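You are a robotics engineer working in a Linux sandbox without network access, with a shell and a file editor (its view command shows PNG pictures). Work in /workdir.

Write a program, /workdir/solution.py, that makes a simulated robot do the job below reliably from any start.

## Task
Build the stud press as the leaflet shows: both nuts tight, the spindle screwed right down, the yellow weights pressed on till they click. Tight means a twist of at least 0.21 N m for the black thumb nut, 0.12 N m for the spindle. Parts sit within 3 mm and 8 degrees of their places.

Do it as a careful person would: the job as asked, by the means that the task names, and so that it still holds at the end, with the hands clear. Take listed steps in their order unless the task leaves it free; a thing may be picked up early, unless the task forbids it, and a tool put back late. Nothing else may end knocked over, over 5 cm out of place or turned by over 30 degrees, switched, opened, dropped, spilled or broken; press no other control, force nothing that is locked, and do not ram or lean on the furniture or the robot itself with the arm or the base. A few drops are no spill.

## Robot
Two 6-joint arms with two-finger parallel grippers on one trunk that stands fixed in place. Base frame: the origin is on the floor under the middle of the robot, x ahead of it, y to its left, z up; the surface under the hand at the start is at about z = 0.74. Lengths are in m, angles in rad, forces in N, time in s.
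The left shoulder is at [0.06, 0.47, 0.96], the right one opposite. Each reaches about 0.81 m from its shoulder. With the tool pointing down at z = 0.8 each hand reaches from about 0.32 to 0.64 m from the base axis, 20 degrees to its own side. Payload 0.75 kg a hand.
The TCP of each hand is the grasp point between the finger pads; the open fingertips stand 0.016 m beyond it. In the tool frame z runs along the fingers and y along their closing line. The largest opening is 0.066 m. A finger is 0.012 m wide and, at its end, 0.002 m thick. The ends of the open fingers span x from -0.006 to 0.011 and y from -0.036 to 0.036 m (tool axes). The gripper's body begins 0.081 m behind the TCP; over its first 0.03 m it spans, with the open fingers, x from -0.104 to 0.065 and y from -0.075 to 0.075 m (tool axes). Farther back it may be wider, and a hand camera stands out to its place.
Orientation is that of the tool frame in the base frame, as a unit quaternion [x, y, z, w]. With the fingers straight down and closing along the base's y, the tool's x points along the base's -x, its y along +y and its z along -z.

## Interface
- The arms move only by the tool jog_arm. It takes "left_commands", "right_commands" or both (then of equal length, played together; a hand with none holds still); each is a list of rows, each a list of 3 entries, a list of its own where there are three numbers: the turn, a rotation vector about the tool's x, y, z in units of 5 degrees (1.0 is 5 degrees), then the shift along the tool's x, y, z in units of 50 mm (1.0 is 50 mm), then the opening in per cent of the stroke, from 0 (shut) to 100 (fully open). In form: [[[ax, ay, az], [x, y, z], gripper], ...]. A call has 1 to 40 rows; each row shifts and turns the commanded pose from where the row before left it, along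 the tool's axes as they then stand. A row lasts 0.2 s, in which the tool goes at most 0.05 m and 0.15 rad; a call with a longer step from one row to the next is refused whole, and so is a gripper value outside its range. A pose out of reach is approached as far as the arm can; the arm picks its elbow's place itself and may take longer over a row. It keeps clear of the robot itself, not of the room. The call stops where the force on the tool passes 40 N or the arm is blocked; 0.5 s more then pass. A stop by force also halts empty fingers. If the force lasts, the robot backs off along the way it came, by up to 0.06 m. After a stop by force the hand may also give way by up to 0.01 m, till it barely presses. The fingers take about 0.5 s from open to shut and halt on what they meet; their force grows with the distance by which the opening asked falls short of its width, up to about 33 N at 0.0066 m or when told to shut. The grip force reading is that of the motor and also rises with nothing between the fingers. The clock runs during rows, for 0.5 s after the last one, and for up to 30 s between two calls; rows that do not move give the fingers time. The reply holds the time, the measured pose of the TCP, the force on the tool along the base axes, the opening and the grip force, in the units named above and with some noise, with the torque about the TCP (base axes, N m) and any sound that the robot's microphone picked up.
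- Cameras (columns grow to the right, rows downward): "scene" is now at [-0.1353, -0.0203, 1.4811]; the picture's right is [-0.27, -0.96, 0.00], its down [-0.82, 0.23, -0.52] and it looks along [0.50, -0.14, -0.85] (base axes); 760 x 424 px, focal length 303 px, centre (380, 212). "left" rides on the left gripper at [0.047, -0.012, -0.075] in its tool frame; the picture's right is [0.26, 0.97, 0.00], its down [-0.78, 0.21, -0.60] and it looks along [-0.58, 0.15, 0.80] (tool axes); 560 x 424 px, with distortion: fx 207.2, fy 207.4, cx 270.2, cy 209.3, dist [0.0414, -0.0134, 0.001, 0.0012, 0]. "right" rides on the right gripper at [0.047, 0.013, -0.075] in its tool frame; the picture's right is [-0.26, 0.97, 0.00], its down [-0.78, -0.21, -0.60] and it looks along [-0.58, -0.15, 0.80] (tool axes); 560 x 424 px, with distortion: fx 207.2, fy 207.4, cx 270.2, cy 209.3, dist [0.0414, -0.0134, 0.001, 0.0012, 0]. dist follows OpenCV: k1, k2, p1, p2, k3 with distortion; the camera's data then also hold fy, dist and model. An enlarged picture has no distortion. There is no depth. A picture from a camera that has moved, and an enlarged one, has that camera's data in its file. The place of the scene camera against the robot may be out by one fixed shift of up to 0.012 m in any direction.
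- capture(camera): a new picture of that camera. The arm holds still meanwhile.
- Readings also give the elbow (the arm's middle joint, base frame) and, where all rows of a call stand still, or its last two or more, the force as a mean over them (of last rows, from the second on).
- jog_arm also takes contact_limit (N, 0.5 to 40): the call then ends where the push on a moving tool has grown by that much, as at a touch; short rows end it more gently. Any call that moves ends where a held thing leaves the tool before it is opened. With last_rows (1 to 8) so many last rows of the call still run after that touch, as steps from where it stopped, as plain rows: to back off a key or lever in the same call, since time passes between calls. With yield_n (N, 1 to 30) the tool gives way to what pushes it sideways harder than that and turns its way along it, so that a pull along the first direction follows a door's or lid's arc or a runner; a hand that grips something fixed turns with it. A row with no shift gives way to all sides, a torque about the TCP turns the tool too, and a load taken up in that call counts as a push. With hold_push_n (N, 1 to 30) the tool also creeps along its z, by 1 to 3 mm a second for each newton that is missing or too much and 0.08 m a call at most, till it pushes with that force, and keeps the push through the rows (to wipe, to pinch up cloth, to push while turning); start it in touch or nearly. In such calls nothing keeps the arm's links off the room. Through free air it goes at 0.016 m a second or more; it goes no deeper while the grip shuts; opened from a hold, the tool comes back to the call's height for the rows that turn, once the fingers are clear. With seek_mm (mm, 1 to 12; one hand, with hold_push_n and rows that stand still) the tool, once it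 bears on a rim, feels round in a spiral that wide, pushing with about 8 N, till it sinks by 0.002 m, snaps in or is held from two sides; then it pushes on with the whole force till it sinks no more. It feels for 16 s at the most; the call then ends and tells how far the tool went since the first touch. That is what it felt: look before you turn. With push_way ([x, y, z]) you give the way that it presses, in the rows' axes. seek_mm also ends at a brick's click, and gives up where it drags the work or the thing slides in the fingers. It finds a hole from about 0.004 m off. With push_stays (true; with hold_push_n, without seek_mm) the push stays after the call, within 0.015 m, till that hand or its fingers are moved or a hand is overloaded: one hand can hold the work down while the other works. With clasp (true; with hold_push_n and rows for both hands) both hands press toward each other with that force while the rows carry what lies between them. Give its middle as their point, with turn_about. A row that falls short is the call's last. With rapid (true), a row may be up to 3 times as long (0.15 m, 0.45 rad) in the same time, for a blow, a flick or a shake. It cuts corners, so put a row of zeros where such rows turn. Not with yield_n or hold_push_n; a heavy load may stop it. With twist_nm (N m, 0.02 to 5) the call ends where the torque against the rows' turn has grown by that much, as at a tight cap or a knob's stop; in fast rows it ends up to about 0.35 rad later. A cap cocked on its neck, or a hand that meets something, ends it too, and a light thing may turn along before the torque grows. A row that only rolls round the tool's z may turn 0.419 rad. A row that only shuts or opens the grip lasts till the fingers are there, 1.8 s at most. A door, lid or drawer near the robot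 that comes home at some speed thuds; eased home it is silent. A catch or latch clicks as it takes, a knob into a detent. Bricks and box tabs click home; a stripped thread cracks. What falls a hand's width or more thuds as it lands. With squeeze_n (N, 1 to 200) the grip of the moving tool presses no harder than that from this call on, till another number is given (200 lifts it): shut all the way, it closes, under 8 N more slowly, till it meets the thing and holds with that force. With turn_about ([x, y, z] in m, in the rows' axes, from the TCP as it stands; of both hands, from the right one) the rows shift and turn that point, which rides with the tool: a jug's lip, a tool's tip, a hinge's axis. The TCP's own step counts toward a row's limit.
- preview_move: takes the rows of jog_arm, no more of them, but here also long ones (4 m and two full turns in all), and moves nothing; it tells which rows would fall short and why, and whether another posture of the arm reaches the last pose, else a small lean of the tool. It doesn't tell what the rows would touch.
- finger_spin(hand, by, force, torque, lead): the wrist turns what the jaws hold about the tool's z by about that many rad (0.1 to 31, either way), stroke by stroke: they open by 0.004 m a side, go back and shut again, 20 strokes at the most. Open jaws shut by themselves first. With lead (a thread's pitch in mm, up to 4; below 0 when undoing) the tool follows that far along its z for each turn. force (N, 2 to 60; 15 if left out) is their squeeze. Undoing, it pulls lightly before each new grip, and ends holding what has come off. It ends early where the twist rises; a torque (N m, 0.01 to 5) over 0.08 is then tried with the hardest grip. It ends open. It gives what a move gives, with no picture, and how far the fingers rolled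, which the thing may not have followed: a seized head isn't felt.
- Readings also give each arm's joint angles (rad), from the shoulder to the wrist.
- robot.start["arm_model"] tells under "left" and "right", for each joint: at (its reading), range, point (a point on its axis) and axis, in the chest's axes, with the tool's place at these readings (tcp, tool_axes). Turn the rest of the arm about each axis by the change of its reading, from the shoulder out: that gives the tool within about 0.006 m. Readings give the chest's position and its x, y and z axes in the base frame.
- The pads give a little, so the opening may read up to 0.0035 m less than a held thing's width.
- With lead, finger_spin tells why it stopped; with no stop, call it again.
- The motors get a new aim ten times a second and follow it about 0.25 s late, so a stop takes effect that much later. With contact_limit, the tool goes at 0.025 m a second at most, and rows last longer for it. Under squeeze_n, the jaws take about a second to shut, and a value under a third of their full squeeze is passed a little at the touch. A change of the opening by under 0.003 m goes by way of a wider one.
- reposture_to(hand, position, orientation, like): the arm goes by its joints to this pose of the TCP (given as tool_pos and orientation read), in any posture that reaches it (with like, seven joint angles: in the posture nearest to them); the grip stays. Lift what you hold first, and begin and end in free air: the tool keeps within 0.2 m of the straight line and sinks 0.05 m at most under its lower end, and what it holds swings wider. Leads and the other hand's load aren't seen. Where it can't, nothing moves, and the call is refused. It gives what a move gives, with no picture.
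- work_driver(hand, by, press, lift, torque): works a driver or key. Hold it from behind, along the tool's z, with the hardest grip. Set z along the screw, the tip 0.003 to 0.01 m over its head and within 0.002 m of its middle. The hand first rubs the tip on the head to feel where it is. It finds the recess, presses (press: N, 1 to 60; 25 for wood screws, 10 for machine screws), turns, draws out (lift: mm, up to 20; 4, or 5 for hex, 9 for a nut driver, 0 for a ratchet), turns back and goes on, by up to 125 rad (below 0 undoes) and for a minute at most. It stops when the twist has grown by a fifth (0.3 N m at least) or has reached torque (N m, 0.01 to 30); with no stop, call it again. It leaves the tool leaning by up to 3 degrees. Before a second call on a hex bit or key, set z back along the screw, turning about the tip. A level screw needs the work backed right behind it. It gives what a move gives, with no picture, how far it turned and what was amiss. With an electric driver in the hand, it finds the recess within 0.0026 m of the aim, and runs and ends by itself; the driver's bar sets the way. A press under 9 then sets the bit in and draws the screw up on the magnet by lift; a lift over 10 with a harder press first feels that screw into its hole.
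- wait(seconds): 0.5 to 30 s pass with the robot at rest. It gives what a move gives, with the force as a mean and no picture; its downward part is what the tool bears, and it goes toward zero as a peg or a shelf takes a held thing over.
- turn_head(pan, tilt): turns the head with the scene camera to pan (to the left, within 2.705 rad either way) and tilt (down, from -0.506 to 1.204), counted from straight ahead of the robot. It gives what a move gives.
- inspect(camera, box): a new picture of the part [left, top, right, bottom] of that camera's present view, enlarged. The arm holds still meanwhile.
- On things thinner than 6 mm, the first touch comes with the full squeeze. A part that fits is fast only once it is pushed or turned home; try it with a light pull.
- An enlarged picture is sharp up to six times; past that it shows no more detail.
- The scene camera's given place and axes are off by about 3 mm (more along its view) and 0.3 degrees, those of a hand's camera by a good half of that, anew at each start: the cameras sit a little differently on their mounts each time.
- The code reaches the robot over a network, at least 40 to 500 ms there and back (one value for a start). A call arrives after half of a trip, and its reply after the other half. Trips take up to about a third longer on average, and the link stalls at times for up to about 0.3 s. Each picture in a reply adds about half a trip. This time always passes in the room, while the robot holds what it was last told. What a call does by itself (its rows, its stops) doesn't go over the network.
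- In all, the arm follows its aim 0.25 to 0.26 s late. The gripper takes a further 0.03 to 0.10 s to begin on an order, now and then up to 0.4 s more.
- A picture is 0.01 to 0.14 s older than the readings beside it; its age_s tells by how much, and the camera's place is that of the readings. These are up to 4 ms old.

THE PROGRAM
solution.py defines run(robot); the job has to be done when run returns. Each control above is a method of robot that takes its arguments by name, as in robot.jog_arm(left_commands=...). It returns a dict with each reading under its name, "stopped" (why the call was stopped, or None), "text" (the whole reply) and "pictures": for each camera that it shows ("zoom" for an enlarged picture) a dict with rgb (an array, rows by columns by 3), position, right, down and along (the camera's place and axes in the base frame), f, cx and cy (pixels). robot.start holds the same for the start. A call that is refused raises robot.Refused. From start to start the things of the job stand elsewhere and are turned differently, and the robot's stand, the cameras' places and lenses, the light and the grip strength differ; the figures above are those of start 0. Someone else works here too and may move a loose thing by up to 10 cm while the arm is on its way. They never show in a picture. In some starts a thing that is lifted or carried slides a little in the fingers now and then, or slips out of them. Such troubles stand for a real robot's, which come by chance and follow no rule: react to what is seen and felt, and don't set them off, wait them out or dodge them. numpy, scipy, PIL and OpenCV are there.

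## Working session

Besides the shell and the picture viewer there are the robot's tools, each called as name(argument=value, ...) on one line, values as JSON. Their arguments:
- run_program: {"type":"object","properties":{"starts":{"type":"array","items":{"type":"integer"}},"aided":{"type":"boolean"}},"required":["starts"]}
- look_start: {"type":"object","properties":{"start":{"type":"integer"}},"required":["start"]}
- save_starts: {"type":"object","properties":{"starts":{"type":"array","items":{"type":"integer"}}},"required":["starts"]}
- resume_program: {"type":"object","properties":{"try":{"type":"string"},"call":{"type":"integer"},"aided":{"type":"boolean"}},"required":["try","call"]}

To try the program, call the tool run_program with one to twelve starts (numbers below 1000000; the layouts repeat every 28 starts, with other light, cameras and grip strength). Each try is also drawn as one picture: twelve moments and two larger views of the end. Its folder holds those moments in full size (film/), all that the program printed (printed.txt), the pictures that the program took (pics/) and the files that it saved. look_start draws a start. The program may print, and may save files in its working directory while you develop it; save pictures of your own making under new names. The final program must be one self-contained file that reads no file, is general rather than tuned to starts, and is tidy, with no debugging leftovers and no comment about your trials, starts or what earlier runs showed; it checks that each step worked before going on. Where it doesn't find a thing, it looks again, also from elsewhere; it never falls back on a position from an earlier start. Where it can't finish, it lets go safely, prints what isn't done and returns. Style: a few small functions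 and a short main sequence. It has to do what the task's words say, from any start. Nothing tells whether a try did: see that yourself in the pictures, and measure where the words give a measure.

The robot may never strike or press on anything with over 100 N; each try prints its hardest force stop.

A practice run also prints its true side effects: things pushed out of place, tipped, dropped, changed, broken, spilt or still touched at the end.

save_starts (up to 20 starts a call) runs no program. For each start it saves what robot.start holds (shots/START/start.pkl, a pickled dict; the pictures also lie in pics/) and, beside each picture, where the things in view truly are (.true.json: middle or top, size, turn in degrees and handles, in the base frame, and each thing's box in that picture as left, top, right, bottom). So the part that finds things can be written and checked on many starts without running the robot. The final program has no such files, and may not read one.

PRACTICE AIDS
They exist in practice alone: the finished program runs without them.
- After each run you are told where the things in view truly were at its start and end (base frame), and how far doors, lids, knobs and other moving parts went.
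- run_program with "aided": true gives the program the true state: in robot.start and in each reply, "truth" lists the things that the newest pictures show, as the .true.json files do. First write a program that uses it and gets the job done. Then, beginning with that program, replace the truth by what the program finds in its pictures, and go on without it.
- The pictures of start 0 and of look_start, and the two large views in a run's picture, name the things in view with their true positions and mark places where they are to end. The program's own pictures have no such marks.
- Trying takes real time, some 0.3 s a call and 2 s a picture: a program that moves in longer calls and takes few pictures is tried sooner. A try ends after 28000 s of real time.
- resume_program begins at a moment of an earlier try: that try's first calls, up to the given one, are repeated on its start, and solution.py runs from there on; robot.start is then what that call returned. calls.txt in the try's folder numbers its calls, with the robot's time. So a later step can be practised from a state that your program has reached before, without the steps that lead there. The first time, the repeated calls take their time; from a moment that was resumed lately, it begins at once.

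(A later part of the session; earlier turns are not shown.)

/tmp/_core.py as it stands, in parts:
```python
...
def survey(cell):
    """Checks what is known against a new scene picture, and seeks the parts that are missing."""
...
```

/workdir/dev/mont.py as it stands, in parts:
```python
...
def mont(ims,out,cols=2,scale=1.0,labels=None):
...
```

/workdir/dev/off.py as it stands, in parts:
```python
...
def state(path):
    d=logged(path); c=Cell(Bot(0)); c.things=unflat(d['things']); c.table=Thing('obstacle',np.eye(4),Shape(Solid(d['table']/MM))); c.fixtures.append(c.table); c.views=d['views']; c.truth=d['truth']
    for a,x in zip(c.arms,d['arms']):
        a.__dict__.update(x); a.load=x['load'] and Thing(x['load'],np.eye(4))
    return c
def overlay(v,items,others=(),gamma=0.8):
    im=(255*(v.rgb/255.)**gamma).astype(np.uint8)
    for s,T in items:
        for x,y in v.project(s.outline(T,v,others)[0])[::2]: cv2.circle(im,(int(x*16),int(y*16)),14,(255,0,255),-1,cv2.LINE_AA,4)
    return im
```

```bash
cd /workdir; cat dev/harness.py dev/virt.py dev/off.py dev/show.py dev/pl.py dev/t_find.py dev/t_all.sh dev/lib.py build.sh py dev/ed.py
```

```text
import sys,os,time,pickle,glob,io,traceback; sys.path.insert(0,'/workdir/dev')
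from rec import Rec
np.set_printoptions(precision=1,suppress=True,linewidth=190)
R=None; CELL=None; T0=time.time()
def note(*a):
    with open('log.txt','a') as f: print(f'[{R.calls:4d} {R.clock:6.0f}]',*a,file=f)
def packed(v): return dict(T=v.T,focal=v.focal,centre=v.centre,dist=v.dist,size=v.size,bench_tone=v.__dict__.get('bench_tone'),rgb=cv2.imencode('.jpg',v.rgb,[1,96])[1],blocked=cv2.imencode('.png',v.blocked)[1])
def unpacked(d):
    v=View.__new__(View); v.__dict__.update(d); v.rgb=cv2.imdecode(d['rgb'],1); v.blocked=cv2.imdecode(d['blocked'],0); return v
def kind_of(shape): return next((k for k,v in SHAPES.items() if v is shape),None)
def flat_things(things): return [(t.kind,t.T,t.shape.corners if t.kind=='obstacle' else None,STEPS.index(t.fitted) if t.fitted else None) for t in things]
def unflat(th):
    out=[Thing(k,T,None if c is None else Shape(Solid(c/MM))) for k,T,c,f in th]
    for t,x in zip(out,th): t.fitted=None if x[3] is None else STEPS[x[3]]
    return out
def logged(path):
    d=pickle.load(open(sorted(glob.glob('/workdir/runs/'+path+'*.pkl'))[0],'rb')); d['views']=[unpacked(v) for v in d['views']]; return d
def said(a): return ' | '.join(l for l in a.reply['text'].split('\n') if not l.startswith(('left_','right_','chest','head','clock')))[:300]
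def brief(x):
    if isinstance(x,Cell): return ''
    if isinstance(x,Arm): return x.name[0].upper()
    if isinstance(x,Thing): return f'{x.kind}@{np.round(x.T[:3,3]/MM).astype(int).tolist()}'+(f'/{lean(x.T)/DEG:.0f}' if lean(x.T)>0.1 else '')
    if isinstance(x,Hold): return f'hold{x.angle/DEG:.0f}~{x.awkward:.0f}w{x.width/MM:.0f}'
    if isinstance(x,Step): return f'step{STEPS.index(x)}:{x.kind}'
    if isinstance(x,np.ndarray) and x.shape==(4,4): return ''
    if isinstance(x,(list,tuple)): return '['+' '.join(filter(None,[brief(y) for y in x[:3]]))+']'
    if isinstance(x,(float,np.floating)): return f'{x:.4g}'
    return str(x)
def traced(name,after=None,enter=True):
    f=globals()[name]
    def g(*a,**k):
        if enter: note('>',name,*filter(None,[brief(x) for x in a]))
        try: r=f(*a,**k)
        except Exception as e:
            if not hasattr(e,'told'):
                e.told=True; note('TROUBLE',name,repr(e))
                if not isinstance(e,Trouble): note(traceback.format_exc()[-900:])
                dump_state('trouble')
            raise
        if after: after(r,*a,**k)
        return r
    globals()[name]=g
def dump_state(tag,views=()):
    c=CELL; pickle.dump(dict(things=flat_things(c.things),table=c.table and c.table.shape.corners,truth=R.truth,views=[packed(v) for v in views],
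        arms=[dict(q=a.q,fix=a.fix,offsets=a.offsets,mount=a.mount,gap=a.gap,load=a.load and a.load.kind,load_pose=a.load_pose) for a in c.arms]),open(f's{R.calls:04d}_{tag}.pkl','wb'))
_refit=refit
def refit(shape,T,views,spread,others=()):
    U,q=_refit(shape,T,views,spread,others); tag=sys._getframe(1).f_code.co_name; kind=kind_of(shape); d=difference(U,T)
    note('   ',tag,kind,U[:3,3]/MM,'lean %.1f'%(lean(U)/DEG),'d',d[:3]/MM,d[3:]/DEG,'q %.2f'%q)
    pickle.dump(dict(kind=kind,T0=T,T=U,spread=spread,others=[(kind_of(s),V) for s,V in others if kind_of(s)],views=[packed(v) for v in views]),open(f'v{R.calls:04d}_{tag}_{kind.replace(" ","")}.pkl','wb'))
    return U,q
_find=find
def find(kind,views,things,table):
    q,T=_find(kind,views,things,table); hand=views[0].dist.any()
    if hand or q<0.4: note('    find',kind,'hand' if hand else '','%.2f'%q,None if T is None else (T[:3,3]/MM,round(lean(T)/DEG)))
    if hand: dump_state('look_'+kind.replace(' ',''),views)
    return q,T
def state(a,place=None):
    s=f"F {a.read('force')} T {np.round(a.read('torque')*1000)} gap {a.gap/MM:.1f} {a.reply['stopped'] or ''}"
    if place is not None and a.load: d=difference(carried(a),place); s=f'{d[:3]/MM} {d[3:]/DEG} '+s
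    return s
_init=Cell.__init__
def _cell(s,robot):
    global CELL; CELL=s; _init(s,robot)
Cell.__init__=_cell
def _surveyed(r,cell):
    note('  bed',brief(cell.bed) if cell.all('bed') else None,'%.0f'%(heading(cell.bed.T)/DEG) if cell.all('bed') else '','lacks',[k for k in SHAPES if cell.lacks(k)],'clutter',len(cell.all('obstacle'))); dump_state('survey',[cell.scene])
traced('learn_bench'); traced('survey',_surveyed); traced('do_step',lambda r,c,s:note('DONE',brief(s),'cpu %.0f real %.0f'%(time.process_time(),time.time()-T0)))
for _n in ('pick','set_down','shift','tow','look_round','clear_hands','screw_down','tighten','line_up'): traced(_n)
traced('free_hand',enter=False); traced('let_go',enter=False); traced('park',enter=False)
traced('peck',lambda r,a,place,gate:note('   peck %.1f'%(gate/MM),bool(r),state(a,place)),False)
traced('push_home',lambda r,a,step,place,h:note('   home %.1f'%(h/MM),state(a,place),a.snapped),False)
traced('stroke',lambda r,a,t,most,rate,tw,**o:note('   stroke',tw,o,r,LAST['twist']),False)
traced('height_of',lambda r,c,a,t:note('   height %.1f'%(r/MM),'yaw %.0f'%(wrapped(heading(t.T)-heading(c.bed.T),np.pi)/DEG)),False)
_play=Arm.play; PLAYS=[]; LAST={}
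def _logged_play(a,rows,**o):
    q0=a.q; c=a.command; ok=_play(a,rows,**o); text=a.reply['text']
    PLAYS.append(dict(call=R.calls,arm=a.name,q0=q0,q=a.q,c=c,sag=a.sag,n=len(rows),o=o,ok=ok,F=a.read('force'),T=a.read('torque'),clock=R.clock,said=said(a),tool=a.tool,gap=a.gap,opening=a.opening,grip=a.read('grasp_force')))
    if 'twist_nm' in o: LAST['twist']=f"rolled {a.wound()-a.wound(q0):.2f} grip {a.read('grasp_force'):.0f} "+state(a)
    elif not ok or 'heard' in text or 'out of reach' in text: note('   !',a.name,said(a),state(a))
    return ok
Arm.play=_logged_play
_run=run
def run(robot):
    global R
    R=Rec(robot)
    try: _run(R); dump_state('end'); note('END')
    finally: pickle.dump(PLAYS,open('plays.pkl','wb'))
"""virtual run: perfect arms and eyes; audits gaps.  usage: virt.py [-v] starts"""
from lib import *
import lib, traceback, copy, os
G=lib.__dict__; V='-v' in sys.argv
class Refused(Exception): pass
class Bot:
    Refused=Refused
    def __init__(s,n): s.start=pickle.load(open(f'shots/{n}/start.pkl','rb'))
S=type('S',(),{})()
def say(*a):
    if V: print('   ',*a)
def audit(arm,q):
    cell=S.cell; names=('hand','forearm','load')
    for name,(shape,T) in zip(names,arm.bodies(q,arm.gap)):
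        for t in cell.things+cell.fixtures:
            if t is S.target and name=='hand': continue
            if name=='load' and (S.mode in('put','pick','set')): continue
            g=clearance(shape,T,t.shape,t.T)
            if g<2*MM:
                k=(S.tag,S.mode,name,t.kind if t is not cell.table else 'table'); S.close[k]=min(S.close.get(k,1),g)
def follow(arm,path,still=0,free=True,**o):
    for q in path:
        if S.mode!='tow':
            audit(arm,(q+arm.q)/2); audit(arm,q)
        arm.q=q
    S.time+=0.2*(len(path)+still)+0.8; return True
def play(arm,rows,**o):
    S.time+=0.2*len(rows)+0.8; arm.reply=dict(stopped='torque' if 'twist_nm' in o and S.seated else None,text='')
    arm.gap=max(arm.opening,S.width if arm.opening==0 else 0); arm.snapped=True; return True
_roll=Arm.roll
def roll(arm,by,rate=0.4,**o):
    arm.q=arm.q-np.eye(6)[5]*arm.side*by; assert abs(arm.q[5])<3.06,arm.q; return _roll(arm,by,rate,**o)
Arm.follow,Arm.play,Arm.roll=follow,play,roll
def stub(f): G[f.__name__]=f; return f
def wrap(name,mode,before=None,after=None):
    f=G[name]
    def g(*a,**k):
        old=S.mode; S.mode=mode or old
        if before: before(*a,**k)
        try: r=f(*a,**k)
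        finally: S.mode=old
        if after: after(r,*a,**k)
        return r
    G[name]=g
@stub
def measure(cell,arm,thing,spread): S.time+=2; return True
@stub
def check_load(cell,arm): S.time+=2
@stub
def sight(cell,arm,step): S.time+=3
@stub
def survey(cell):
    for arm in cell.arms: park(cell,arm)
    S.time+=40
@stub
def height_of(cell,arm,thing):
    S.n+=1; S.seated=S.n>2; return 0 if S.seated else 0.004
def b_pick(cell,arm,thing,hold):
    S.width,S.target=hold.width,thing; S.line+=f' {thing.kind[:3]}{arm.name[0].upper()}{hold.angle/DEG:.0f}'+(f'~{hold.awkward:.0f}' if hold.awkward else ''); S.tag=thing.kind
wrap('pick','pick',b_pick)
wrap('fly','fly')
def a_set(r,cell,arm,*a,**k): t=cell.things[-1]; S.line+=f'>({t.T[0,3]*100:.0f},{t.T[1,3]*100:.0f}{",lying" if lean(t.T)>1 else ""})'
wrap('set_down','set',None,a_set)
def b_tow(cell,arm,start,end,rise): S.width,S.target=0.0137,cell.bed; S.tag='tow'
def a_tow(r,cell,arm,start,end,rise):
    cell.bed.T=S.swept[-1].T; S.line+=f' TOW{arm.name[0].upper()}{np.arccos(-start[2,2])/DEG:.0f}>({cell.bed.T[0,3]*100:.0f},{cell.bed.T[1,3]*100:.0f},{heading(cell.bed.T)/DEG:.0f};{misplacement(cell,posts_of(cell.bed.T)[None])[0]/MM:.0f})'
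wrap('tow','tow',b_tow,a_tow)
wrap('best_tow',None,None,lambda r,c:setattr(S,'swept',r and r[1]))
wrap('pass_gate','put'); wrap('push_home','put')
def b_screw(cell,thing): S.n,S.seated,S.width,S.target=0,False,holds(thing.kind)[0].width,thing
wrap('screw_down','screw',b_screw)
def layout(n):
    d=pickle.load(open(f'pics/lay{n}.pkl','rb')); cell=Cell(Bot(n)); sol=lambda c:Shape(Solid(c/MM))
    cell.things=[Thing(k,T,None if c is None else sol(c)) for k,T,c in d['things']]
    cell.table=Thing('obstacle',np.eye(4),sol(d['table'])); cell.fixtures.append(cell.table)
    for arm in cell.arms: arm.q=arm.posture(parking(arm))
    if n in (1,4,7):
        tr=d['truth']; off=cell.bed.middle-tr['press bed'][0]['centre']; t=tr['spindle'][0]
        T=upright(0,0,BENCH,(t['yaw']+{1:180,4:180,7:0}[n])*DEG)@resting('spindle',90); T[:2,3]+=(np.array(t['centre'])+off-carry(T,SHAPES['spindle'].middle))[:2]
        sp=Thing('spindle',T); cell.things=[x for x in cell.things if not(x.kind=='obstacle' and norm((x.middle-sp.middle)[:2])<0.06)]+[sp]
        if n==7:
            p=cell.the('punch'); p.T=upright(*(np.array(tr['steel punch die'][0]['centre'])+off)[:2]); cell.things=[x for x in cell.things if not(x.kind=='obstacle' and norm((x.middle-p.middle)[:2])<0.04)]
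    return cell
if __name__=='__main__':
  for n in [int(a) for a in sys.argv[1:] if a.isdigit()]:
    S.cell=cell=layout(n); S.close={}; S.time=0; S.line=f'start {n} bed({cell.bed.T[0,3]*100:.0f},{cell.bed.T[1,3]*100:.0f},{heading(cell.bed.T)/DEG:.0f}):'; S.mode=S.tag=S.target=None; S.seated=False; t0=time.time(); slow=[]
    for step in STEPS[:int(os.environ.get('N',99))]:
        t1=time.time()
        if os.environ.get('ONLY') and step.kind not in os.environ['ONLY'] and cell.built:
            t=[t for t in cell.all(step.kind) if not t.fitted][0]; t.T,t.fitted=step.place(cell),step; continue
        try: do_step(cell,step)
        except Exception as e:
            S.line+=f' !!{step.kind}: {e}'; pickle.dump(([(t.kind,t.T,t.shape.corners if t.kind=='obstacle' else None,t.fitted and STEPS.index(t.fitted)) for t in cell.things],[(a.q,a.load and a.load.kind,a.load_pose) for a in cell.arms]),open(f'/tmp/fail{n}.pkl','wb'))
            if not isinstance(e,Trouble): S.line+='\n'+traceback.format_exc()[-700:]
            break
        if time.time()-t1>20: slow.append(f'{step.kind} {time.time()-t1:.0f}s')
    print(S.line,f'| sim {S.time:.0f}s cpu {time.time()-t0:.0f}s',slow)
    if S.close: print('    close:',', '.join(f"{'/'.join(map(str,k))} {v/MM:.1f}" for k,v in S.close.items()))
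    sys.stdout.flush()
def failed(n):
    cell=layout(n); th,ar=pickle.load(open(f'/tmp/fail{n}.pkl','rb'))
    cell.things=[Thing(k,T,None if c is None else Shape(Solid(c/MM))) for k,T,c,f in th]
    for t,x in zip(cell.things,th): t.fitted=None if x[3] is None else STEPS[x[3]]
    for a,(q,k,P) in zip(cell.arms,ar): a.q,a.load,a.load_pose=q,k and Thing(k,np.eye(4)),P
    return cell
def why(cell,thing,top=8):
    out=[]
    for arm in cell.arms:
        for hold in holds(thing.kind):
            for U in turns(thing.kind,thing.T):
                T=U@hold.entry
                if abs(T[2,1])>0.5 or T[2,2]>-0.4: continue
                q=arm.posture(T)
                if q is None: out.append((-arm.stretch(T),arm.name,round(hold.angle/DEG),'stretch %.3f'%arm.stretch(T))); continue
                g=gaps(cell,arm,q,hold.opening,[thing]); k=g.argmin(); th=(cell.besides(thing)+cell.fixtures)[k]
                out.append((g[k],arm.name,round(hold.angle/DEG),round((hold.grip@PINCH)[2,3]/MM),'lean %.0f'%(np.arccos(-T[2,2])/DEG),'side %.2f'%T[2,1],'table' if th is cell.table else th.kind,'%.1f'%(g[k]/MM),'back',arm.joints_for(T@BACK,q) is not None))
    for o in sorted(out,key=lambda o:-o[0])[:top]: print('   ',o[1:])
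"""offline access to logged runs"""
import sys,os; sys.path.insert(0,'/workdir'); sys.path.insert(0,'/workdir/dev')
from lib import *
_h=open('/workdir/dev/harness.py').read(); exec(_h[_h.index('def packed'):_h.index('def said')],globals())
class Bot:
    Refused=Exception
    def __init__(s,n): s.start=pickle.load(open(f'/workdir/shots/{n}/start.pkl','rb'))
def state(path):
    d=logged(path); c=Cell(Bot(0)); c.things=unflat(d['things']); c.table=Thing('obstacle',np.eye(4),Shape(Solid(d['table']/MM))); c.fixtures.append(c.table); c.views=d['views']; c.truth=d['truth']
    for a,x in zip(c.arms,d['arms']):
        a.__dict__.update(x); a.load=x['load'] and Thing(x['load'],np.eye(4))
    return c
def overlay(v,items,others=(),gamma=0.8):
    im=(255*(v.rgb/255.)**gamma).astype(np.uint8)
    for s,T in items:
        for x,y in v.project(s.outline(T,v,others)[0])[::2]: cv2.circle(im,(int(x*16),int(y*16)),14,(255,0,255),-1,cv2.LINE_AA,4)
    return im
"""show.py cols scale run/prefix ... : logged fits with their outlines -> pics/m.png ; prefix ending in :0 or :1 picks one view"""
from off import *
ims=[]
for p in sys.argv[3:]:
    p,_,k=p.partition(':'); d=logged(p)
    for v in (d['views'][int(k):int(k)+1] if k else d['views']):
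        im=overlay(v,[(t.shape,t.T) for t in unflat(d['things'])] if 'things' in d else [(SHAPES[d['kind']],d['T'])],[(SHAPES[a],b) for a,b in d.get('others',[])])
        im=cv2.resize(im,None,fx=float(sys.argv[2]),fy=float(sys.argv[2]),interpolation=cv2.INTER_AREA); cv2.putText(im,p[3:],(3,12),0,0.45,(255,255,0),1); ims.append(im)
mont(ims,'pics/m.png',int(sys.argv[1]))
"""pl.py run first last : the arm's calls"""
import pickle,sys,numpy as np
np.set_printoptions(precision=1,suppress=True,linewidth=190)
for p in pickle.load(open(f'/workdir/runs/{sys.argv[1]}/plays.pkl','rb')):
    if int(sys.argv[2])<=p['call']<=int(sys.argv[3]):
        T=p['tool']; print(p['call'],'%.0f'%p['clock'],p['arm'][0],'n',p['n'],T[:3,3]*1000,'z',np.round(T[:3,2]*57.3,1)[:2],'F',p['F'],'T',np.round(p['T']*100).astype(int),'gap %.1f/%.0f g%.0f'%(p['gap']*1000,p['opening']*1000,p['grip']),p['o'] or '', '' if p['ok'] else p['said'][:110])
from data import *
NAMES={'bed':'press bed','anvil':'black anvil die','fence':'white fence bar','ram plate':'ram plate','punch':'steel punch die','cross bar':'blue cross bar','spring':'red rubber spring','bush':'brass guide bush','washer':'thick washer','nut':'black thumb nut','spindle':'spindle','weight':'yellow fly weight','rest':'washer rest'}
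for s in map(int,sys.argv[1:]):
    w,v,tr=survey(s); t0=time.time(); off=None
    table=find_table(w); things=[]; line=f'start {s}'
    for kind in ['bed','block',70,'cross bar','ram plate','rest','spring','weight','fence',36,'anvil','nut','bush','washer','spindle','punch',14]:
        if kind not in SHAPES:
            c=find_clutter(v,things,table,kind*MM); things+=c; line+=f' [{len(c)}]'; continue
        line+=f' |{kind[:3]}'
        for n in range(1+(kind in TWICE)):
            q,T=find(kind,[v],things,table)
            if T is None: line+=' none'; continue
            m=carry(T,SHAPES[kind].middle)
            if off is None: off=np.array(tr['press bed'][0]['centre'])-m
            d=min([norm((np.array(t['centre'])-m-off)[:2]) for t in tr.get(NAMES.get(kind),[])],default=0)/MM
            if q>0.25: things.append(Thing(kind,T))
            line+=f" {q*100:.0f}"+(f"!{d:.0f}" if d>4 and kind!='weight' else '')
    print(line,f'{time.time()-t0:.0f}s')
    pickle.dump(dict(things=[(t.kind,t.T,t.shape.corners if t.kind=="obstacle" else None) for t in things],table=table.shape.corners,truth=tr),open(f"pics/lay{s}.pkl","wb"))
    cv2.imwrite(f'pics/f{s}.png',draw(v,[(t.shape,t.T) for t in things],zoom=1)[:,100:,::-1])
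./py dev/t_find.py 0 1 2 3 4 5 6 > /tmp/o1 2>&1 & ./py dev/t_find.py 7 8 9 10 11 12 13 >/tmp/o2 2>&1; wait; tail -qn 12 /tmp/o1 /tmp/o2
import sys,glob,pickle,time; sys.path.insert(0,'/workdir/dev'); sys.path.insert(0,'/workdir')
import numpy as np
np.set_printoptions(precision=2,suppress=True,linewidth=170)
_src=''.join(open(f).read() for f in sorted(glob.glob('/workdir/src/[a-y]_*.py')))
open('/tmp/_core.py','w').write(_src)
exec(compile(_src,'/tmp/_core.py','exec'),globals())
from mont import mont
def asview(d):
    v=View.__new__(View); v.__dict__.update(d); return v
def rect(v,T,w,h,s,grid=10):
    """plane z=0 of T, w x h mm, s px/mm"""
    xs=(np.arange(int(w*s))-w*s/2)/s*MM; ys=-(np.arange(int(h*s))-h*s/2)/s*MM
    X,Y=np.meshgrid(xs,ys); P=carry(T,np.dstack([X,Y,0*X]))
    im=sample(v.rgb,v.project(P),cv2.INTER_CUBIC).copy()
    im=(255*(im/255.)**0.7).astype(np.uint8)
    if grid:
        for x in range(-int(w/2/grid)*grid,int(w/2)+1,grid):
            for y in range(-int(h/2/grid)*grid,int(h/2)+1,grid):
                cv2.drawMarker(im,(int(w*s/2+x*s),int(h*s/2-y*s)),(255,0,0) if x and y else (255,255,0),cv2.MARKER_CROSS,5,1)
    return im
def draw(v,items,others=(),zoom=2,crop=None,pad=25):
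    """items: (shape,T)"""
    im=cv2.resize((255*(v.rgb/255.)**0.75).astype(np.uint8),None,fx=zoom,fy=zoom,interpolation=cv2.INTER_CUBIC); P=[]
    for s,T in items:
        p=(v.project(s.outline(T,v,others)[0])+.5)*zoom-.5; P.append(p)
        for x,y in p: cv2.circle(im,(int(x*16),int(y*16)),12,(255,0,255),-1,cv2.LINE_AA,4)
    P=np.vstack(P)
    if crop and len(P):
        c=(P.min(0)+P.max(0))/2; h=max(((P.max(0)-P.min(0))/2+pad)/np.array(crop))*np.array(crop)
        k=crop[0]/(2*h[0]); im=cv2.warpAffine(im,np.array([[k,0,crop[0]/2-k*c[0]],[0,k,crop[1]/2-k*c[1]]]),crop,flags=cv2.INTER_AREA)
    return im
#!/bin/bash
# usage: build.sh main_file  -> solution.py
cd /workdir; cat src/[a-y]_*.py "$@" > solution.py; python3 -m py_compile solution.py
#!/bin/bash
cd /workdir; PYTHONPATH=/workdir/dev:$PYTHONPATH exec python3 "$@"
def sub(p,a,b):
    p=p if p.startswith('/') else '/workdir/src/'+p; s=open(p).read(); assert s.count(a)==1,(p,a[:80],s.count(a)); open(p,'w').write(s.replace(a,b))
```

```bash
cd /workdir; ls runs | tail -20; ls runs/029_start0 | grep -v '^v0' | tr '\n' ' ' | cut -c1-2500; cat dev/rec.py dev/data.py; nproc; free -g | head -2
```

```text
020_start13
021_start13
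022_start13
022_start2
022_start5
023_start13
023_start2
024_start2
025_start13
026_start13
027_start13
028_start13
029_start0
029_start1
029_start2
029_start3
029_start4
029_start5
029_start6
029_start7
calls.txt film.png log.txt plays.pkl printed.txt s0044_look_washer.pkl s0047_look_washer.pkl s0050_look_washer.pkl s0054_look_washer.pkl s0057_look_washer.pkl s0060_look_washer.pkl s0064_look_washer.pkl s0067_look_washer.pkl s0070_look_washer.pkl s0074_look_washer.pkl s0077_look_washer.pkl s0080_look_washer.pkl s0084_look_spindle.pkl s0085_survey.pkl s0135_look_washer.pkl s0138_look_washer.pkl s0141_look_washer.pkl s0145_look_washer.pkl s0147_look_washer.pkl s0150_look_washer.pkl s0154_look_washer.pkl s0157_look_washer.pkl s0160_look_washer.pkl s0164_look_washer.pkl s0167_look_washer.pkl s0170_look_washer.pkl s0174_look_spindle.pkl s0177_look_punch.pkl s0178_survey.pkl s0255_look_washer.pkl s0258_look_washer.pkl s0261_look_washer.pkl s0265_look_washer.pkl s0267_look_washer.pkl s0270_look_washer.pkl s0274_look_washer.pkl s0277_look_washer.pkl s0280_look_washer.pkl s0284_look_washer.pkl s0287_look_washer.pkl s0290_look_washer.pkl s0294_look_spindle.pkl s0295_survey.pkl s0319_look_washer.pkl s0322_look_washer.pkl s0325_look_washer.pkl s0329_look_washer.pkl s0331_look_washer.pkl s0334_look_washer.pkl s0338_look_washer.pkl s0341_look_washer.pkl s0344_look_washer.pkl s0348_look_washer.pkl s0351_look_washer.pkl s0354_look_washer.pkl s0355_survey.pkl s0379_look_washer.pkl s0382_look_washer.pkl s0385_look_washer.pkl s0389_look_washer.pkl s0391_look_washer.pkl s0394_look_washer.pkl s0398_look_washer.pkl s0401_look_washer.pkl s0404_look_washer.pkl s0408_look_washer.pkl s0411_look_washer.pkl s0414_look_washer.pkl s0415_survey.pkl s0440_look_washer.pkl s0443_look_washer.pkl s0446_look_washer.pkl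 s0450_look_washer.pkl s0452_look_washer.pkl s0455_look_washer.pkl s0459_look_washer.pkl s0462_look_washer.pkl s0465_look_washer.pkl s0469_look_washer.pkl s0472_look_washer.pkl s0475_look_washer.pkl s0476_survey.pkl s0507_trouble.pkl s0532_look_washer.pkl s0535_look_washer.pkl s0538_look_washer.pkl s0542_look_washer.pkl s0544_look_washer.pkl s0546_look_washer.pkl s0550_look_washer.pkl s0553_look_washer.pkl s0556_look_washer.pkl s0559_look_washer.pkl s0562_look_washer.pkl s0565_look_washer.pkl s0566_survey.pkl s0917_trouble.pkl s0931_look_washer.pkl s0934_look_washer.pkl s0937_look_washer.pkl s0941_look_washer.pkl s0943_look_washer.pkl s0946_look_washer.pkl s0950_look_washer.pkl s0953_look_washer.pkl s0956_look_washer.pkl s0960_look_washer.pkl s0963_look_washer.pkl s0966_look_washer.pkl s0967_survey.pkl s1096_trouble.pkl s1120_look_washer.pkl s1122_look_washer.pkl s1125_look_wash
import numpy as np
class Rec:
    """counts calls, keeps the latest truth"""
    def __init__(s,robot): s._r=robot; s.start=robot.start; s.Refused=robot.Refused; s.calls=0; s.clock=0; s.truth={}; s._t(robot.start)
    def _t(s,r):
        s.clock=r.get('clock',s.clock)
        for t in r.get('truth',[]):
            L=s.truth.setdefault(t['name'],[])
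            L[:]=[u for u in L if np.hypot(*(np.array(u['centre'])-t['centre'])[:2])>0.012]+[t]
    def __getattr__(s,n):
        if n.startswith('__'): raise AttributeError(n)
        def f(**k):
            r=getattr(s._r,n)(**k); s.calls+=1; s._t(r); s.last=r; return r
        return f
from lib import *
def survey(s):
    o=pickle.load(open(glob.glob(f'runs/00[45]_start{s}/survey.pkl')[0],'rb'))
    vs=[View(list(r['pictures'].values())[0]) for r in o]; tr={}
    for r in o:
        for t in r.get('truth',[]):
            L=tr.setdefault(t['name'],[])
            if not any(u['centre']==t['centre'] for u in L): L.append(t)
    return vs[0],stitched(vs[0],vs[1:]),tr
2
               total        used        free      shared  buff/cache   available
Mem:               3           0           3           0           0           3
```

```bash
cd /workdir; grep -n -A45 'step8:cross' runs/029_start0/log.txt | cut -c1-170 | head -80
```

```text
333:[ 996   1482] > do_step step8:cross bar
334-[ 996   1482] > pick L cross bar@[398, 200, 740] hold0~0w32
335-[ 999   1492]     measure cross bar [398.2 200.1 740. ] lean 0.0 d [ 0.3 -0.1  0. ] [ 0.   0.  -0.1] q 0.58
336-[1002   1495]     measure cross bar [398.1 199.9 740. ] lean 0.0 d [-0.1 -0.2  0. ] [0. 0. 0.] q 0.53
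337-[1006   1498]     measure cross bar [398.2 199.9 740. ] lean 1.0 d [ 0.1  0.  -0. ] [0.2 1.  0. ] q 0.55
338-[1010   1503]     check_load cross bar [321.5  -8.2 902.6] lean 0.6 d [ 0.2  0.1 -0.3] [ 0.  -0.  -0.1] q 0.62
339-[1011   1503]     sight bed [327.6  -8.2 740. ] lean 0.0 d [4.4 0.5 0. ] [ 0.   0.  -0.3] q 0.56
340-[1019   1511]    peck 33.0 False [ 0.1  0.1 32.7] [-0.4  0.9  0. ] F [-0.4  2.7  1.6] T [-170.  -10.   40.] gap 31.7 
341-[1022   1511]     check_load cross bar [327.8  -5.4 897.3] lean 1.0 d [-0.1  0.2  0.1] [0.8 0.1 0.1] q 0.63
342-[1023   1511]     sight bed [327.1  -8.3 740. ] lean 0.0 d [-0.5 -0.1  0. ] [ 0.   0.  -0.1] q 0.57
343-[1027   1515]    peck 33.0 False [-0.2 -0.  32.5] [0.1 0.8 0. ] F [-0.8 -1.   6.3] T [260. 180.  20.] gap 31.7 
344-[1030   1516]     check_load cross bar [326.3  -4.5 895.1] lean 1.4 d [-0.   0.1  0.1] [0.3 0.  0. ] q 0.63
345-[1031   1516]     sight bed [327.1  -8.3 740. ] lean 0.0 d [-0. -0.  0.] [ 0.  0. -0.] q 0.58
346-[1035   1520]    peck 33.0 False [ 0.3 -0.1 32.8] [0.1 0.3 0.1] F [ 2.3 -3.6  3.1] T [ 90.  70. -20.] gap 31.7 
347-[1038   1521]     check_load cross bar [324.9  -4.3 895.6] lean 1.0 d [ 0. -0. -0.] [ 0.1  0.  -0. ] q 0.63
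348-[1039   1521]     sight bed [327.1  -8.3 740. ] lean 0.0 d [0. 0. 0.] [0. 0. 0.] q 0.58
349-[1043   1525]    peck 33.0 False [ 0.  0. 33.] [-0.3  0.1 -0. ] F [ 0.9 -0.3  2.6] T [-40.  20.  20.] gap 31.7 
350-[1046   1526]     check_load cross bar [326.5  -7.3 900.2] lean 0.9 d [-0.   0.1  0. ] [0.5 0.1 0. ] q 0.63
351-[1047   1526]     sight bed [327.3  -8.3 740. ] lean 0.0 d [0.1 0.  0. ] [ 0.  0. -0.] q 0.57
352-[1054   1532]    peck 33.0 False [-0.5  0.6 32.6] [0.3 0.4 0.1] F [-3.5  4.7  2.5] T [270. 140.  40.] gap 31.7 
353-[1057   1533]     check_load cross bar [327.3  -5.2 896.9] lean 0.7 d [-0.  0. -0.] [0.2 0.  0. ] q 0.63
354-[1058   1533]     sight bed [327.   -8.3 740. ] lean 0.0 d [-0.3 -0.   0. ] [ 0.  0. -0.] q 0.58
355-[1062   1537]    peck 33.0 False [-0.2  0.1 32.9] [0.3 0.4 0.1] F [-2.1  5.3 -0.7] T [-240.  -20.   20.] gap 31.7 
356-[1065   1538]     check_load cross bar [327.7  -6.9 899.6] lean 0.2 d [-0. -0. -0.] [ 0. -0. -0.] q 0.64
357-[1066   1538]     sight bed [327.1  -8.3 740. ] lean 0.0 d [0.1 0.  0. ] [0. 0. 0.] q 0.56
358-[1077   1547]    peck 33.0 False [ 0.8 -1.  32.9] [-0.1 -0.1  0.1] F [ 0.1 -0.5  0. ] T [240.  80. -10.] gap 31.7 
359-[1080   1548]     check_load cross bar [326.7  -6.6 895.4] lean 1.1 d [-0.   0.1  0. ] [ 0.5  0.  -0. ] q 0.63
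360-[1081   1548]     sight bed [327.   -8.3 740. ] lean 0.0 d [-0.1 -0.   0. ] [0. 0. 0.] q 0.59
361-[1092   1558]    peck 33.0 False [ 0.3 -0.1 32.3] [ 0.2 -0.1  0. ] F [-2.4  4.4 -1.9] T [180.  20.   0.] gap 31.7 
362-[1095   1559]     check_load cross bar [327.2  -9.5 902. ] lean 0.4 d [ 0.  0. -0.] [ 0.3  0.  -0. ] q 0.63
363-[1096   1559]     sight bed [327.2  -8.3 740. ] lean 0.0 d [0.2 0.  0. ] [0. 0. 0.] q 0.57
364-[1096   1559] TROUBLE do_step Trouble("the cross bar doesn't go on")
365-[1096   1559] > clear_hands
366-[1097   1561] > set_down L
367-[1099   1561]     check_load cross bar [327.9  -9.9 902.8] lean 0.1 d [ 0. -0. -0.] [-0. -0. -0.] q 0.63
368-[1102   1568]     check_load cross bar [341.6 159.4 770.5] lean 1.2 d [-0.2  0.1 -0.2] [ 0.1 -0.7 -0.3] q 0.49
369-[1110   1576]     measure cross bar [338.1 159.1 740. ] lean 0.0 d [ 0.3 -0.4  0. ] [0.  0.  0.4] q 0.45
370-[1112   1582] > survey
371-[1118   1582]     find bed  0.15 (array([278.3,   6. , 740. ]), 0)
372-[1118   1582]     find rest  0.04 (array([ 240.5, -405.5,  740. ]), 0)
373-[1118   1582]     find washer  0.15 (array([ 354., -557.,  740.]), 0)
374-[1118   1582] > look_round washer [block@[548, 244, 740] weight@[699, -257, 740] weight@[505, -379, 740]]
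375-[1120   1595]     find washer hand 0.14 (array([839.3, 446. , 740. ]), 0)
376-[1122   1598]     find washer hand 0.18 (array([499.5, 298.9, 740. ]), 0)
377-[1125   1603]     find washer hand 0.22 (array([521.8, 364.6, 740. ]), 0)
378-[1129   1613]     find washer hand 0.14 (array([ 427.3, -560.2,  740. ]), 0)
--
388:[1154   1652] > do_step step8:cross bar
389-[1154   1652] > pick L cross bar@[338, 159, 740] hold0~0w32
390-[1158   1664]     measure cross bar [338.1 159.  740. ] lean 0.0 d [-0.1 -0.1  0. ] [ 0.   0.  -0.1] q 0.52
391-[1161   1665]     measure cross bar [338.  159.1 740. ] lean 0.0 d [-0.1  0.1  0. ] [0. 0. 0.] q 0.50
392-[1164   1668]     measure cross bar [338.1 158.8 740. ] lean 0.0 d [ 0.1 -0.4  0. ] [ 0.   0.  -0.1] q 0.49
393-[1171   1673]     measure cross bar [338.4 159.  739.9] lean 0.7 d [ 0.3  0.3 -0.1] [-0.7 -0.1  0.1] q 0.50
394-[1175   1680]     check_load cross bar [326.5  -7.  911.4] lean 0.2 d [-0.1  0.1  0.1] [0.3 0.3 0.1] q 0.63
395-[1176   1680]     sight bed [327.3  -8.3 740. ] lean 0.0 d [0.2 0.  0. ] [ 0.   0.  -0.1] q 0.54
396-[1188   1691]    peck 33.0 False [-0.  -0.5 32.7] [-0.1  0.6 -0.1] F [-3.6  6.2  6.7] T [-50.  50. -20.] gap 31.9 
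397-[1191   1692]     check_load cross bar [326.7  -7.1 895.7] lean 1.0 d [-0.   0.1  0. ] [0.3 0.2 0. ] q 0.63
398-[1192   1692]     sight bed [326.9  -8.3 740. ] lean 0.0 d [-0.4 -0.   0. ] [0.  0.  0.1] q 0.58
399-[1203   1701]    peck 33.0 False [ 0.7 -0.4 32.8] [0.6 0.8 0.1] F [-3.5  7.3  2.7] T [-110.  -20.  -60.] gap 31.9 
400-[1206   1702]     check_load cross bar [327.3  -8.5 894.3] lean 0.5 d [-0.  0.  0.] [-0.1  0.1 -0. ] q 0.64
401-[1207   1702]     sight bed [327.   -8.3 740. ] lean 0.0 d [0.1 0.  0. ] [ 0.  0. -0.] q 0.60
402-[1214   1709]    peck 33.0 False [ 1.1 -2.3 32.6] [-0.5 -0.2  0.1] F [ 2.1 -4.9  3.9] T [240. 150. -80.] gap 31.9 
403-[1217   1710]     check_load cross bar [329.6  -6.9 898.3] lean 1.1 d [-0.   0.1  0.1] [0.8 0.2 0. ] q 0.64
404-[1218   1710]     sight bed [327.   -8.3 740. ] lean 0.0 d [0. 0. 0.] [0.  0.  0.1] q 0.57
405-[1229   1719]    peck 33.0 False [ 0.1 -1.1 32.8] [-0.2  0.8 -0. ] F [-0.9  0.9  9.1] T [290. 150. -30.] gap 31.9 
406-[1232   1720]     check_load cross bar [326.   -8.6 894.1] lean 0.7 d [ 0.   0.  -0.1] [0.5 0.1 0. ] q 0.63
407-[1233   1720]     sight bed [327.1  -8.3 740. ] lean 0.0 d [0.1 0.  0. ] [ 0.  0. -0.] q 0.58
408-[1244   1730]    peck 33.0 False [ 0.8 -1.4 32.5] [0.3 0.6 0.1] F [-2.   5.5  1.5] T [-30. -10. 120.] gap 31.9 
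409-[1247   1731]     check_load cross bar [326.6  -7.9 894.1] lean 0.6 d [-0.   0.1  0. ] [0.4 0.1 0. ] q 0.64
410-[1248   1731]     sight bed [327.2  -8.3 740. ] lean 0.0 d [0. 0. 0.] [ 0.  0. -0.] q 0.58
411-[1258   1740]    peck 33.0 False [ 0.4 -0.5 32.6] [ 0.5 -0.2  0.1] F [-3.   3.5 -0.8] T [-70.  70.  20.] gap 31.9 
412-[1261   1740]     check_load cross bar [326.   -6.8 894.3] lean 0.8 d [ 0. -0. -0.] [-0.  0. -0.] q 0.63
413-[1262   1740]     sight bed [327.1  -8.3 740. ] lean 0.0 d [-0.1 -0.   0. ] [0. 0. 0.] q 0.59
414-[1273   1750]    peck 33.0 False [-0.1 -1.1 33. ] [0.1 0.  0.1] F [-3.6  6.8 -0.4] T [-220.   50.    0.] gap 31.9 
415-[1276   1751]     check_load cross bar [326.2  -6.3 895. ] lean 0.9 d [-0. -0.  0.] [-0.  0. -0.] q 0.64
416-[1277   1751]     sight bed [326.9  -8.3 740. ] lean 0.0 d [-0.2 -0.   0. ] [ 0.  0. -0.] q 0.58
417-[1281   1755]    peck 33.0 False [ 0.6 -0.6 32.9] [0.  0.2 0. ] F [-0.8  2.4  2.3] T [250.  90. -60.] gap 31.9 
418-[1284   1756]     check_load cross bar [326.6  -6.2 894.6] lean 1.0 d [-0.  0. -0.] [0.2 0.  0. ] q 0.63
419-[1285   1756]     sight bed [327.1  -8.3 740. ] lean 0.0 d [0.1 0.  0. ] [0. 0. 0.] q 0.59
420-[1285   1756] TROUBLE do_step Trouble("the cross bar doesn't go on")
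```

```bash
cd /workdir; ./py dev/show.py 2 1 029_start0/v1030_check 029_start0/v1031_sight 2>&1 | tail -3
```

```text
(no output)
```

View /workdir/pics/m.png

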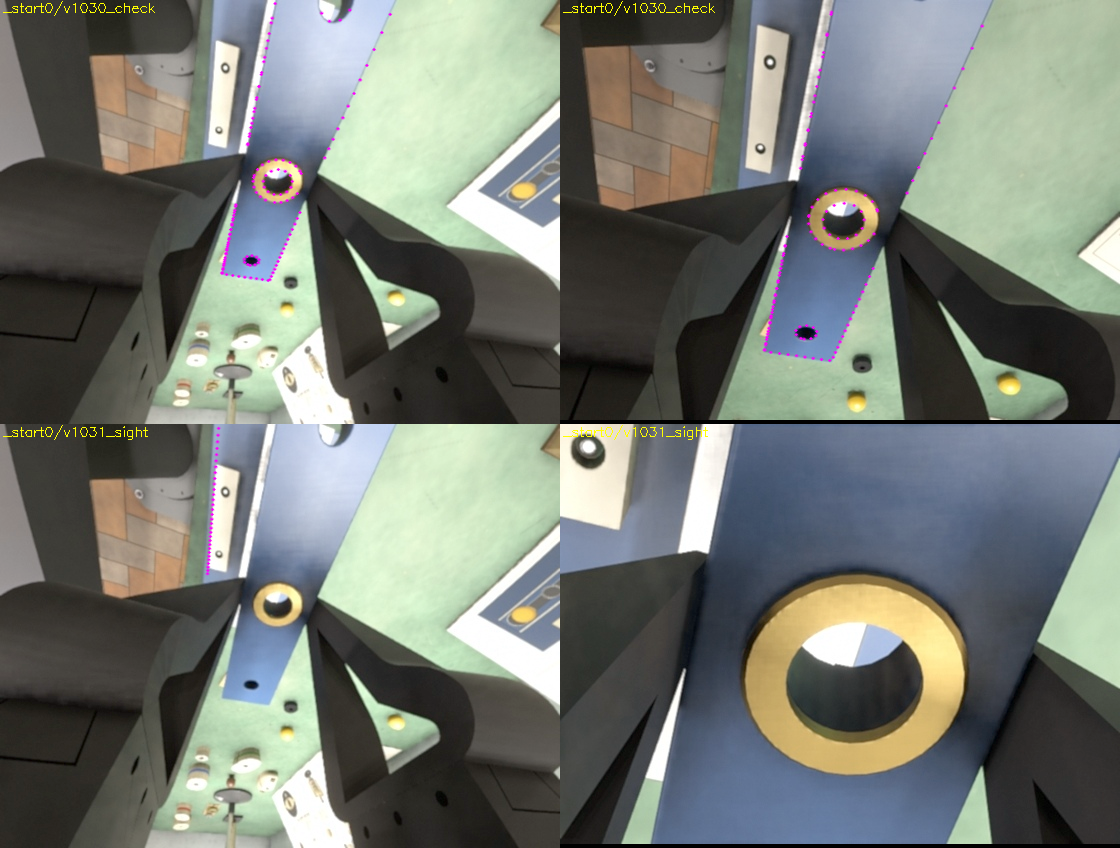

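```bash
cd /workdir; (N=1 ./py dev/virt.py 0 1 2 3 4 5 6 > /tmp/o1 2>&1 & N=1 ./py dev/virt.py 7 8 9 10 11 12 13 > /tmp/o2 2>&1; wait; cat /tmp/o1 /tmp/o2 | cut -c1-200)
```

```text
start 0 bed(50,-14,-175): busR0>(34,-20) croL0>(42,22) ramL0>(36,24) TOWR15>(35,3,128;33) TOWL15>(32,-1,91;2) anvL-30 | sim 280s cpu 13s []
    close: anvil/put/hand/bed 1.0
start 1 bed(47,16,-88): busL0>(28,12) fenR0>(40,-28) nutL0>(28,18) sprR-22>(34,-14) TOWL15>(32,-1,-135;2) anvL0 | sim 267s cpu 16s []
start 2 bed(45,-13,-79): fenR0>(28,-10) croL0>(38,18) ramL0>(32,22) TOWR15>(32,-0,-43;0) anvL22 | sim 214s cpu 11s []
    close: anvil/put/hand/bed 1.7
start 3 bed(45,-1,-84): punL0>(32,32) fenL0>(30,38) ramL0>(26,22) TOWL15>(33,3,-25;26) nutR0>(30,-14) TOWL15>(32,-0,-54;0) anvL22 | sim 310s cpu 13s []
    close: ram plate/set/hand/obstacle -0.4, anvil/put/hand/bed 1.7
start 4 bed(53,14,-81): nutL0>(32,14) fenL0>(34,20) TOWL30>(35,6,-156;39) sprR0>(34,-16) nutR0>(36,-22) TOWR15>(33,-2,-116;18) TOWR15>(31,-0,-93;1) anvL0 | sim 361s cpu 17s []
start 5 bed(34,-11,-106): TOWR15>(31,-1,-75;0) anvL22 | sim 101s cpu 8s []
    close: anvil/put/hand/bed 1.7
start 6 bed(46,6,-81): sprL0>(28,10) busR0>(32,-14) ramL0>(30,20) TOWR30>(32,-1,-151;2) anvL0 | sim 224s cpu 10s []
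start 7 bed(42,-11,-109): fenL0>(28,14) croL38>(40,24) TOWR15>(32,-0,-48;0) anvL22 | sim 176s cpu 11s []
    close: anvil/put/hand/bed 1.7
start 8 bed(42,-2,-70): ramL0>(34,24) TOWL15>(35,4,-46;41) TOWL15>(32,-1,-86;1) anvL-30 | sim 205s cpu 9s []
    close: anvil/put/hand/bed 1.0
start 9 bed(51,1,85): croL0>(36,20) TOWL30>(35,6,158;43) fenR0>(34,-14) TOWL15>(35,0,114;6) anvL22 | sim 245s cpu 12s []
    close: anvil/put/hand/bed 1.7
start 10 bed(50,-1,-76): ramL0>(38,24) TOWL30>(33,4,-18;22) busR0>(38,-16) TOWL15>(33,0,-49;1) anvL22 | sim 247s cpu 12s []
    close: anvil/put/hand/bed 1.7
start 11 bed(57,-11,174): busR0>(32,-14) nutR0>(30,-8) fenL0>(40,28) ramL0>(40,34) TOWR15>(34,6,141;40) nutR0>(38,-14) TOWL15>(32,-1,97;1) anvL-30 | sim 357s cpu 15s []
    close: anvil/put/hand/bed 1.0
start 12 bed(43,-3,69): ramL0>(36,24) TOWL30>(32,5,137;23) TOWL15>(31,-1,103;0) anvL22 | sim 206s cpu 10s []
    close: anvil/put/hand/bed 1.7
start 13 bed(41,3,113): fenL0>(30,16) TOWL0>(33,2,163;28) nutR0>(30,-14) TOWL15>(33,-0,140;1) anvL22 !!anvil: the left arm finds no way there | sim 203s cpu 13s []
```

```bash
cd /workdir; cat > /tmp/a.py <<'E'
from off import *
ims=[]
for n,p in enumerate(['029_start0/s0085','029_start1/s0','029_start2/s0','029_start4/s0']):
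    f=sorted(glob.glob('/workdir/runs/'+p+'*survey.pkl'))[0][len('/workdir/runs/'):-4]
    c=state(f); v=c.views[0]; im=overlay(v,[(t.shape,t.T) for t in c.things]); print(f,im.shape)
    ims.append(cv2.resize(im,None,fx=0.42,fy=0.42,interpolation=cv2.INTER_AREA))
mont(ims,'pics/m.png',2)
E
./py /tmp/a.py 2>&1 | tail
```

```text
029_start0/s0085_survey (719, 1971, 3)
029_start1/s0048_survey (694, 1906, 3)
029_start2/s0043_survey (659, 1806, 3)
029_start4/s0080_survey (645, 1771, 3)
```

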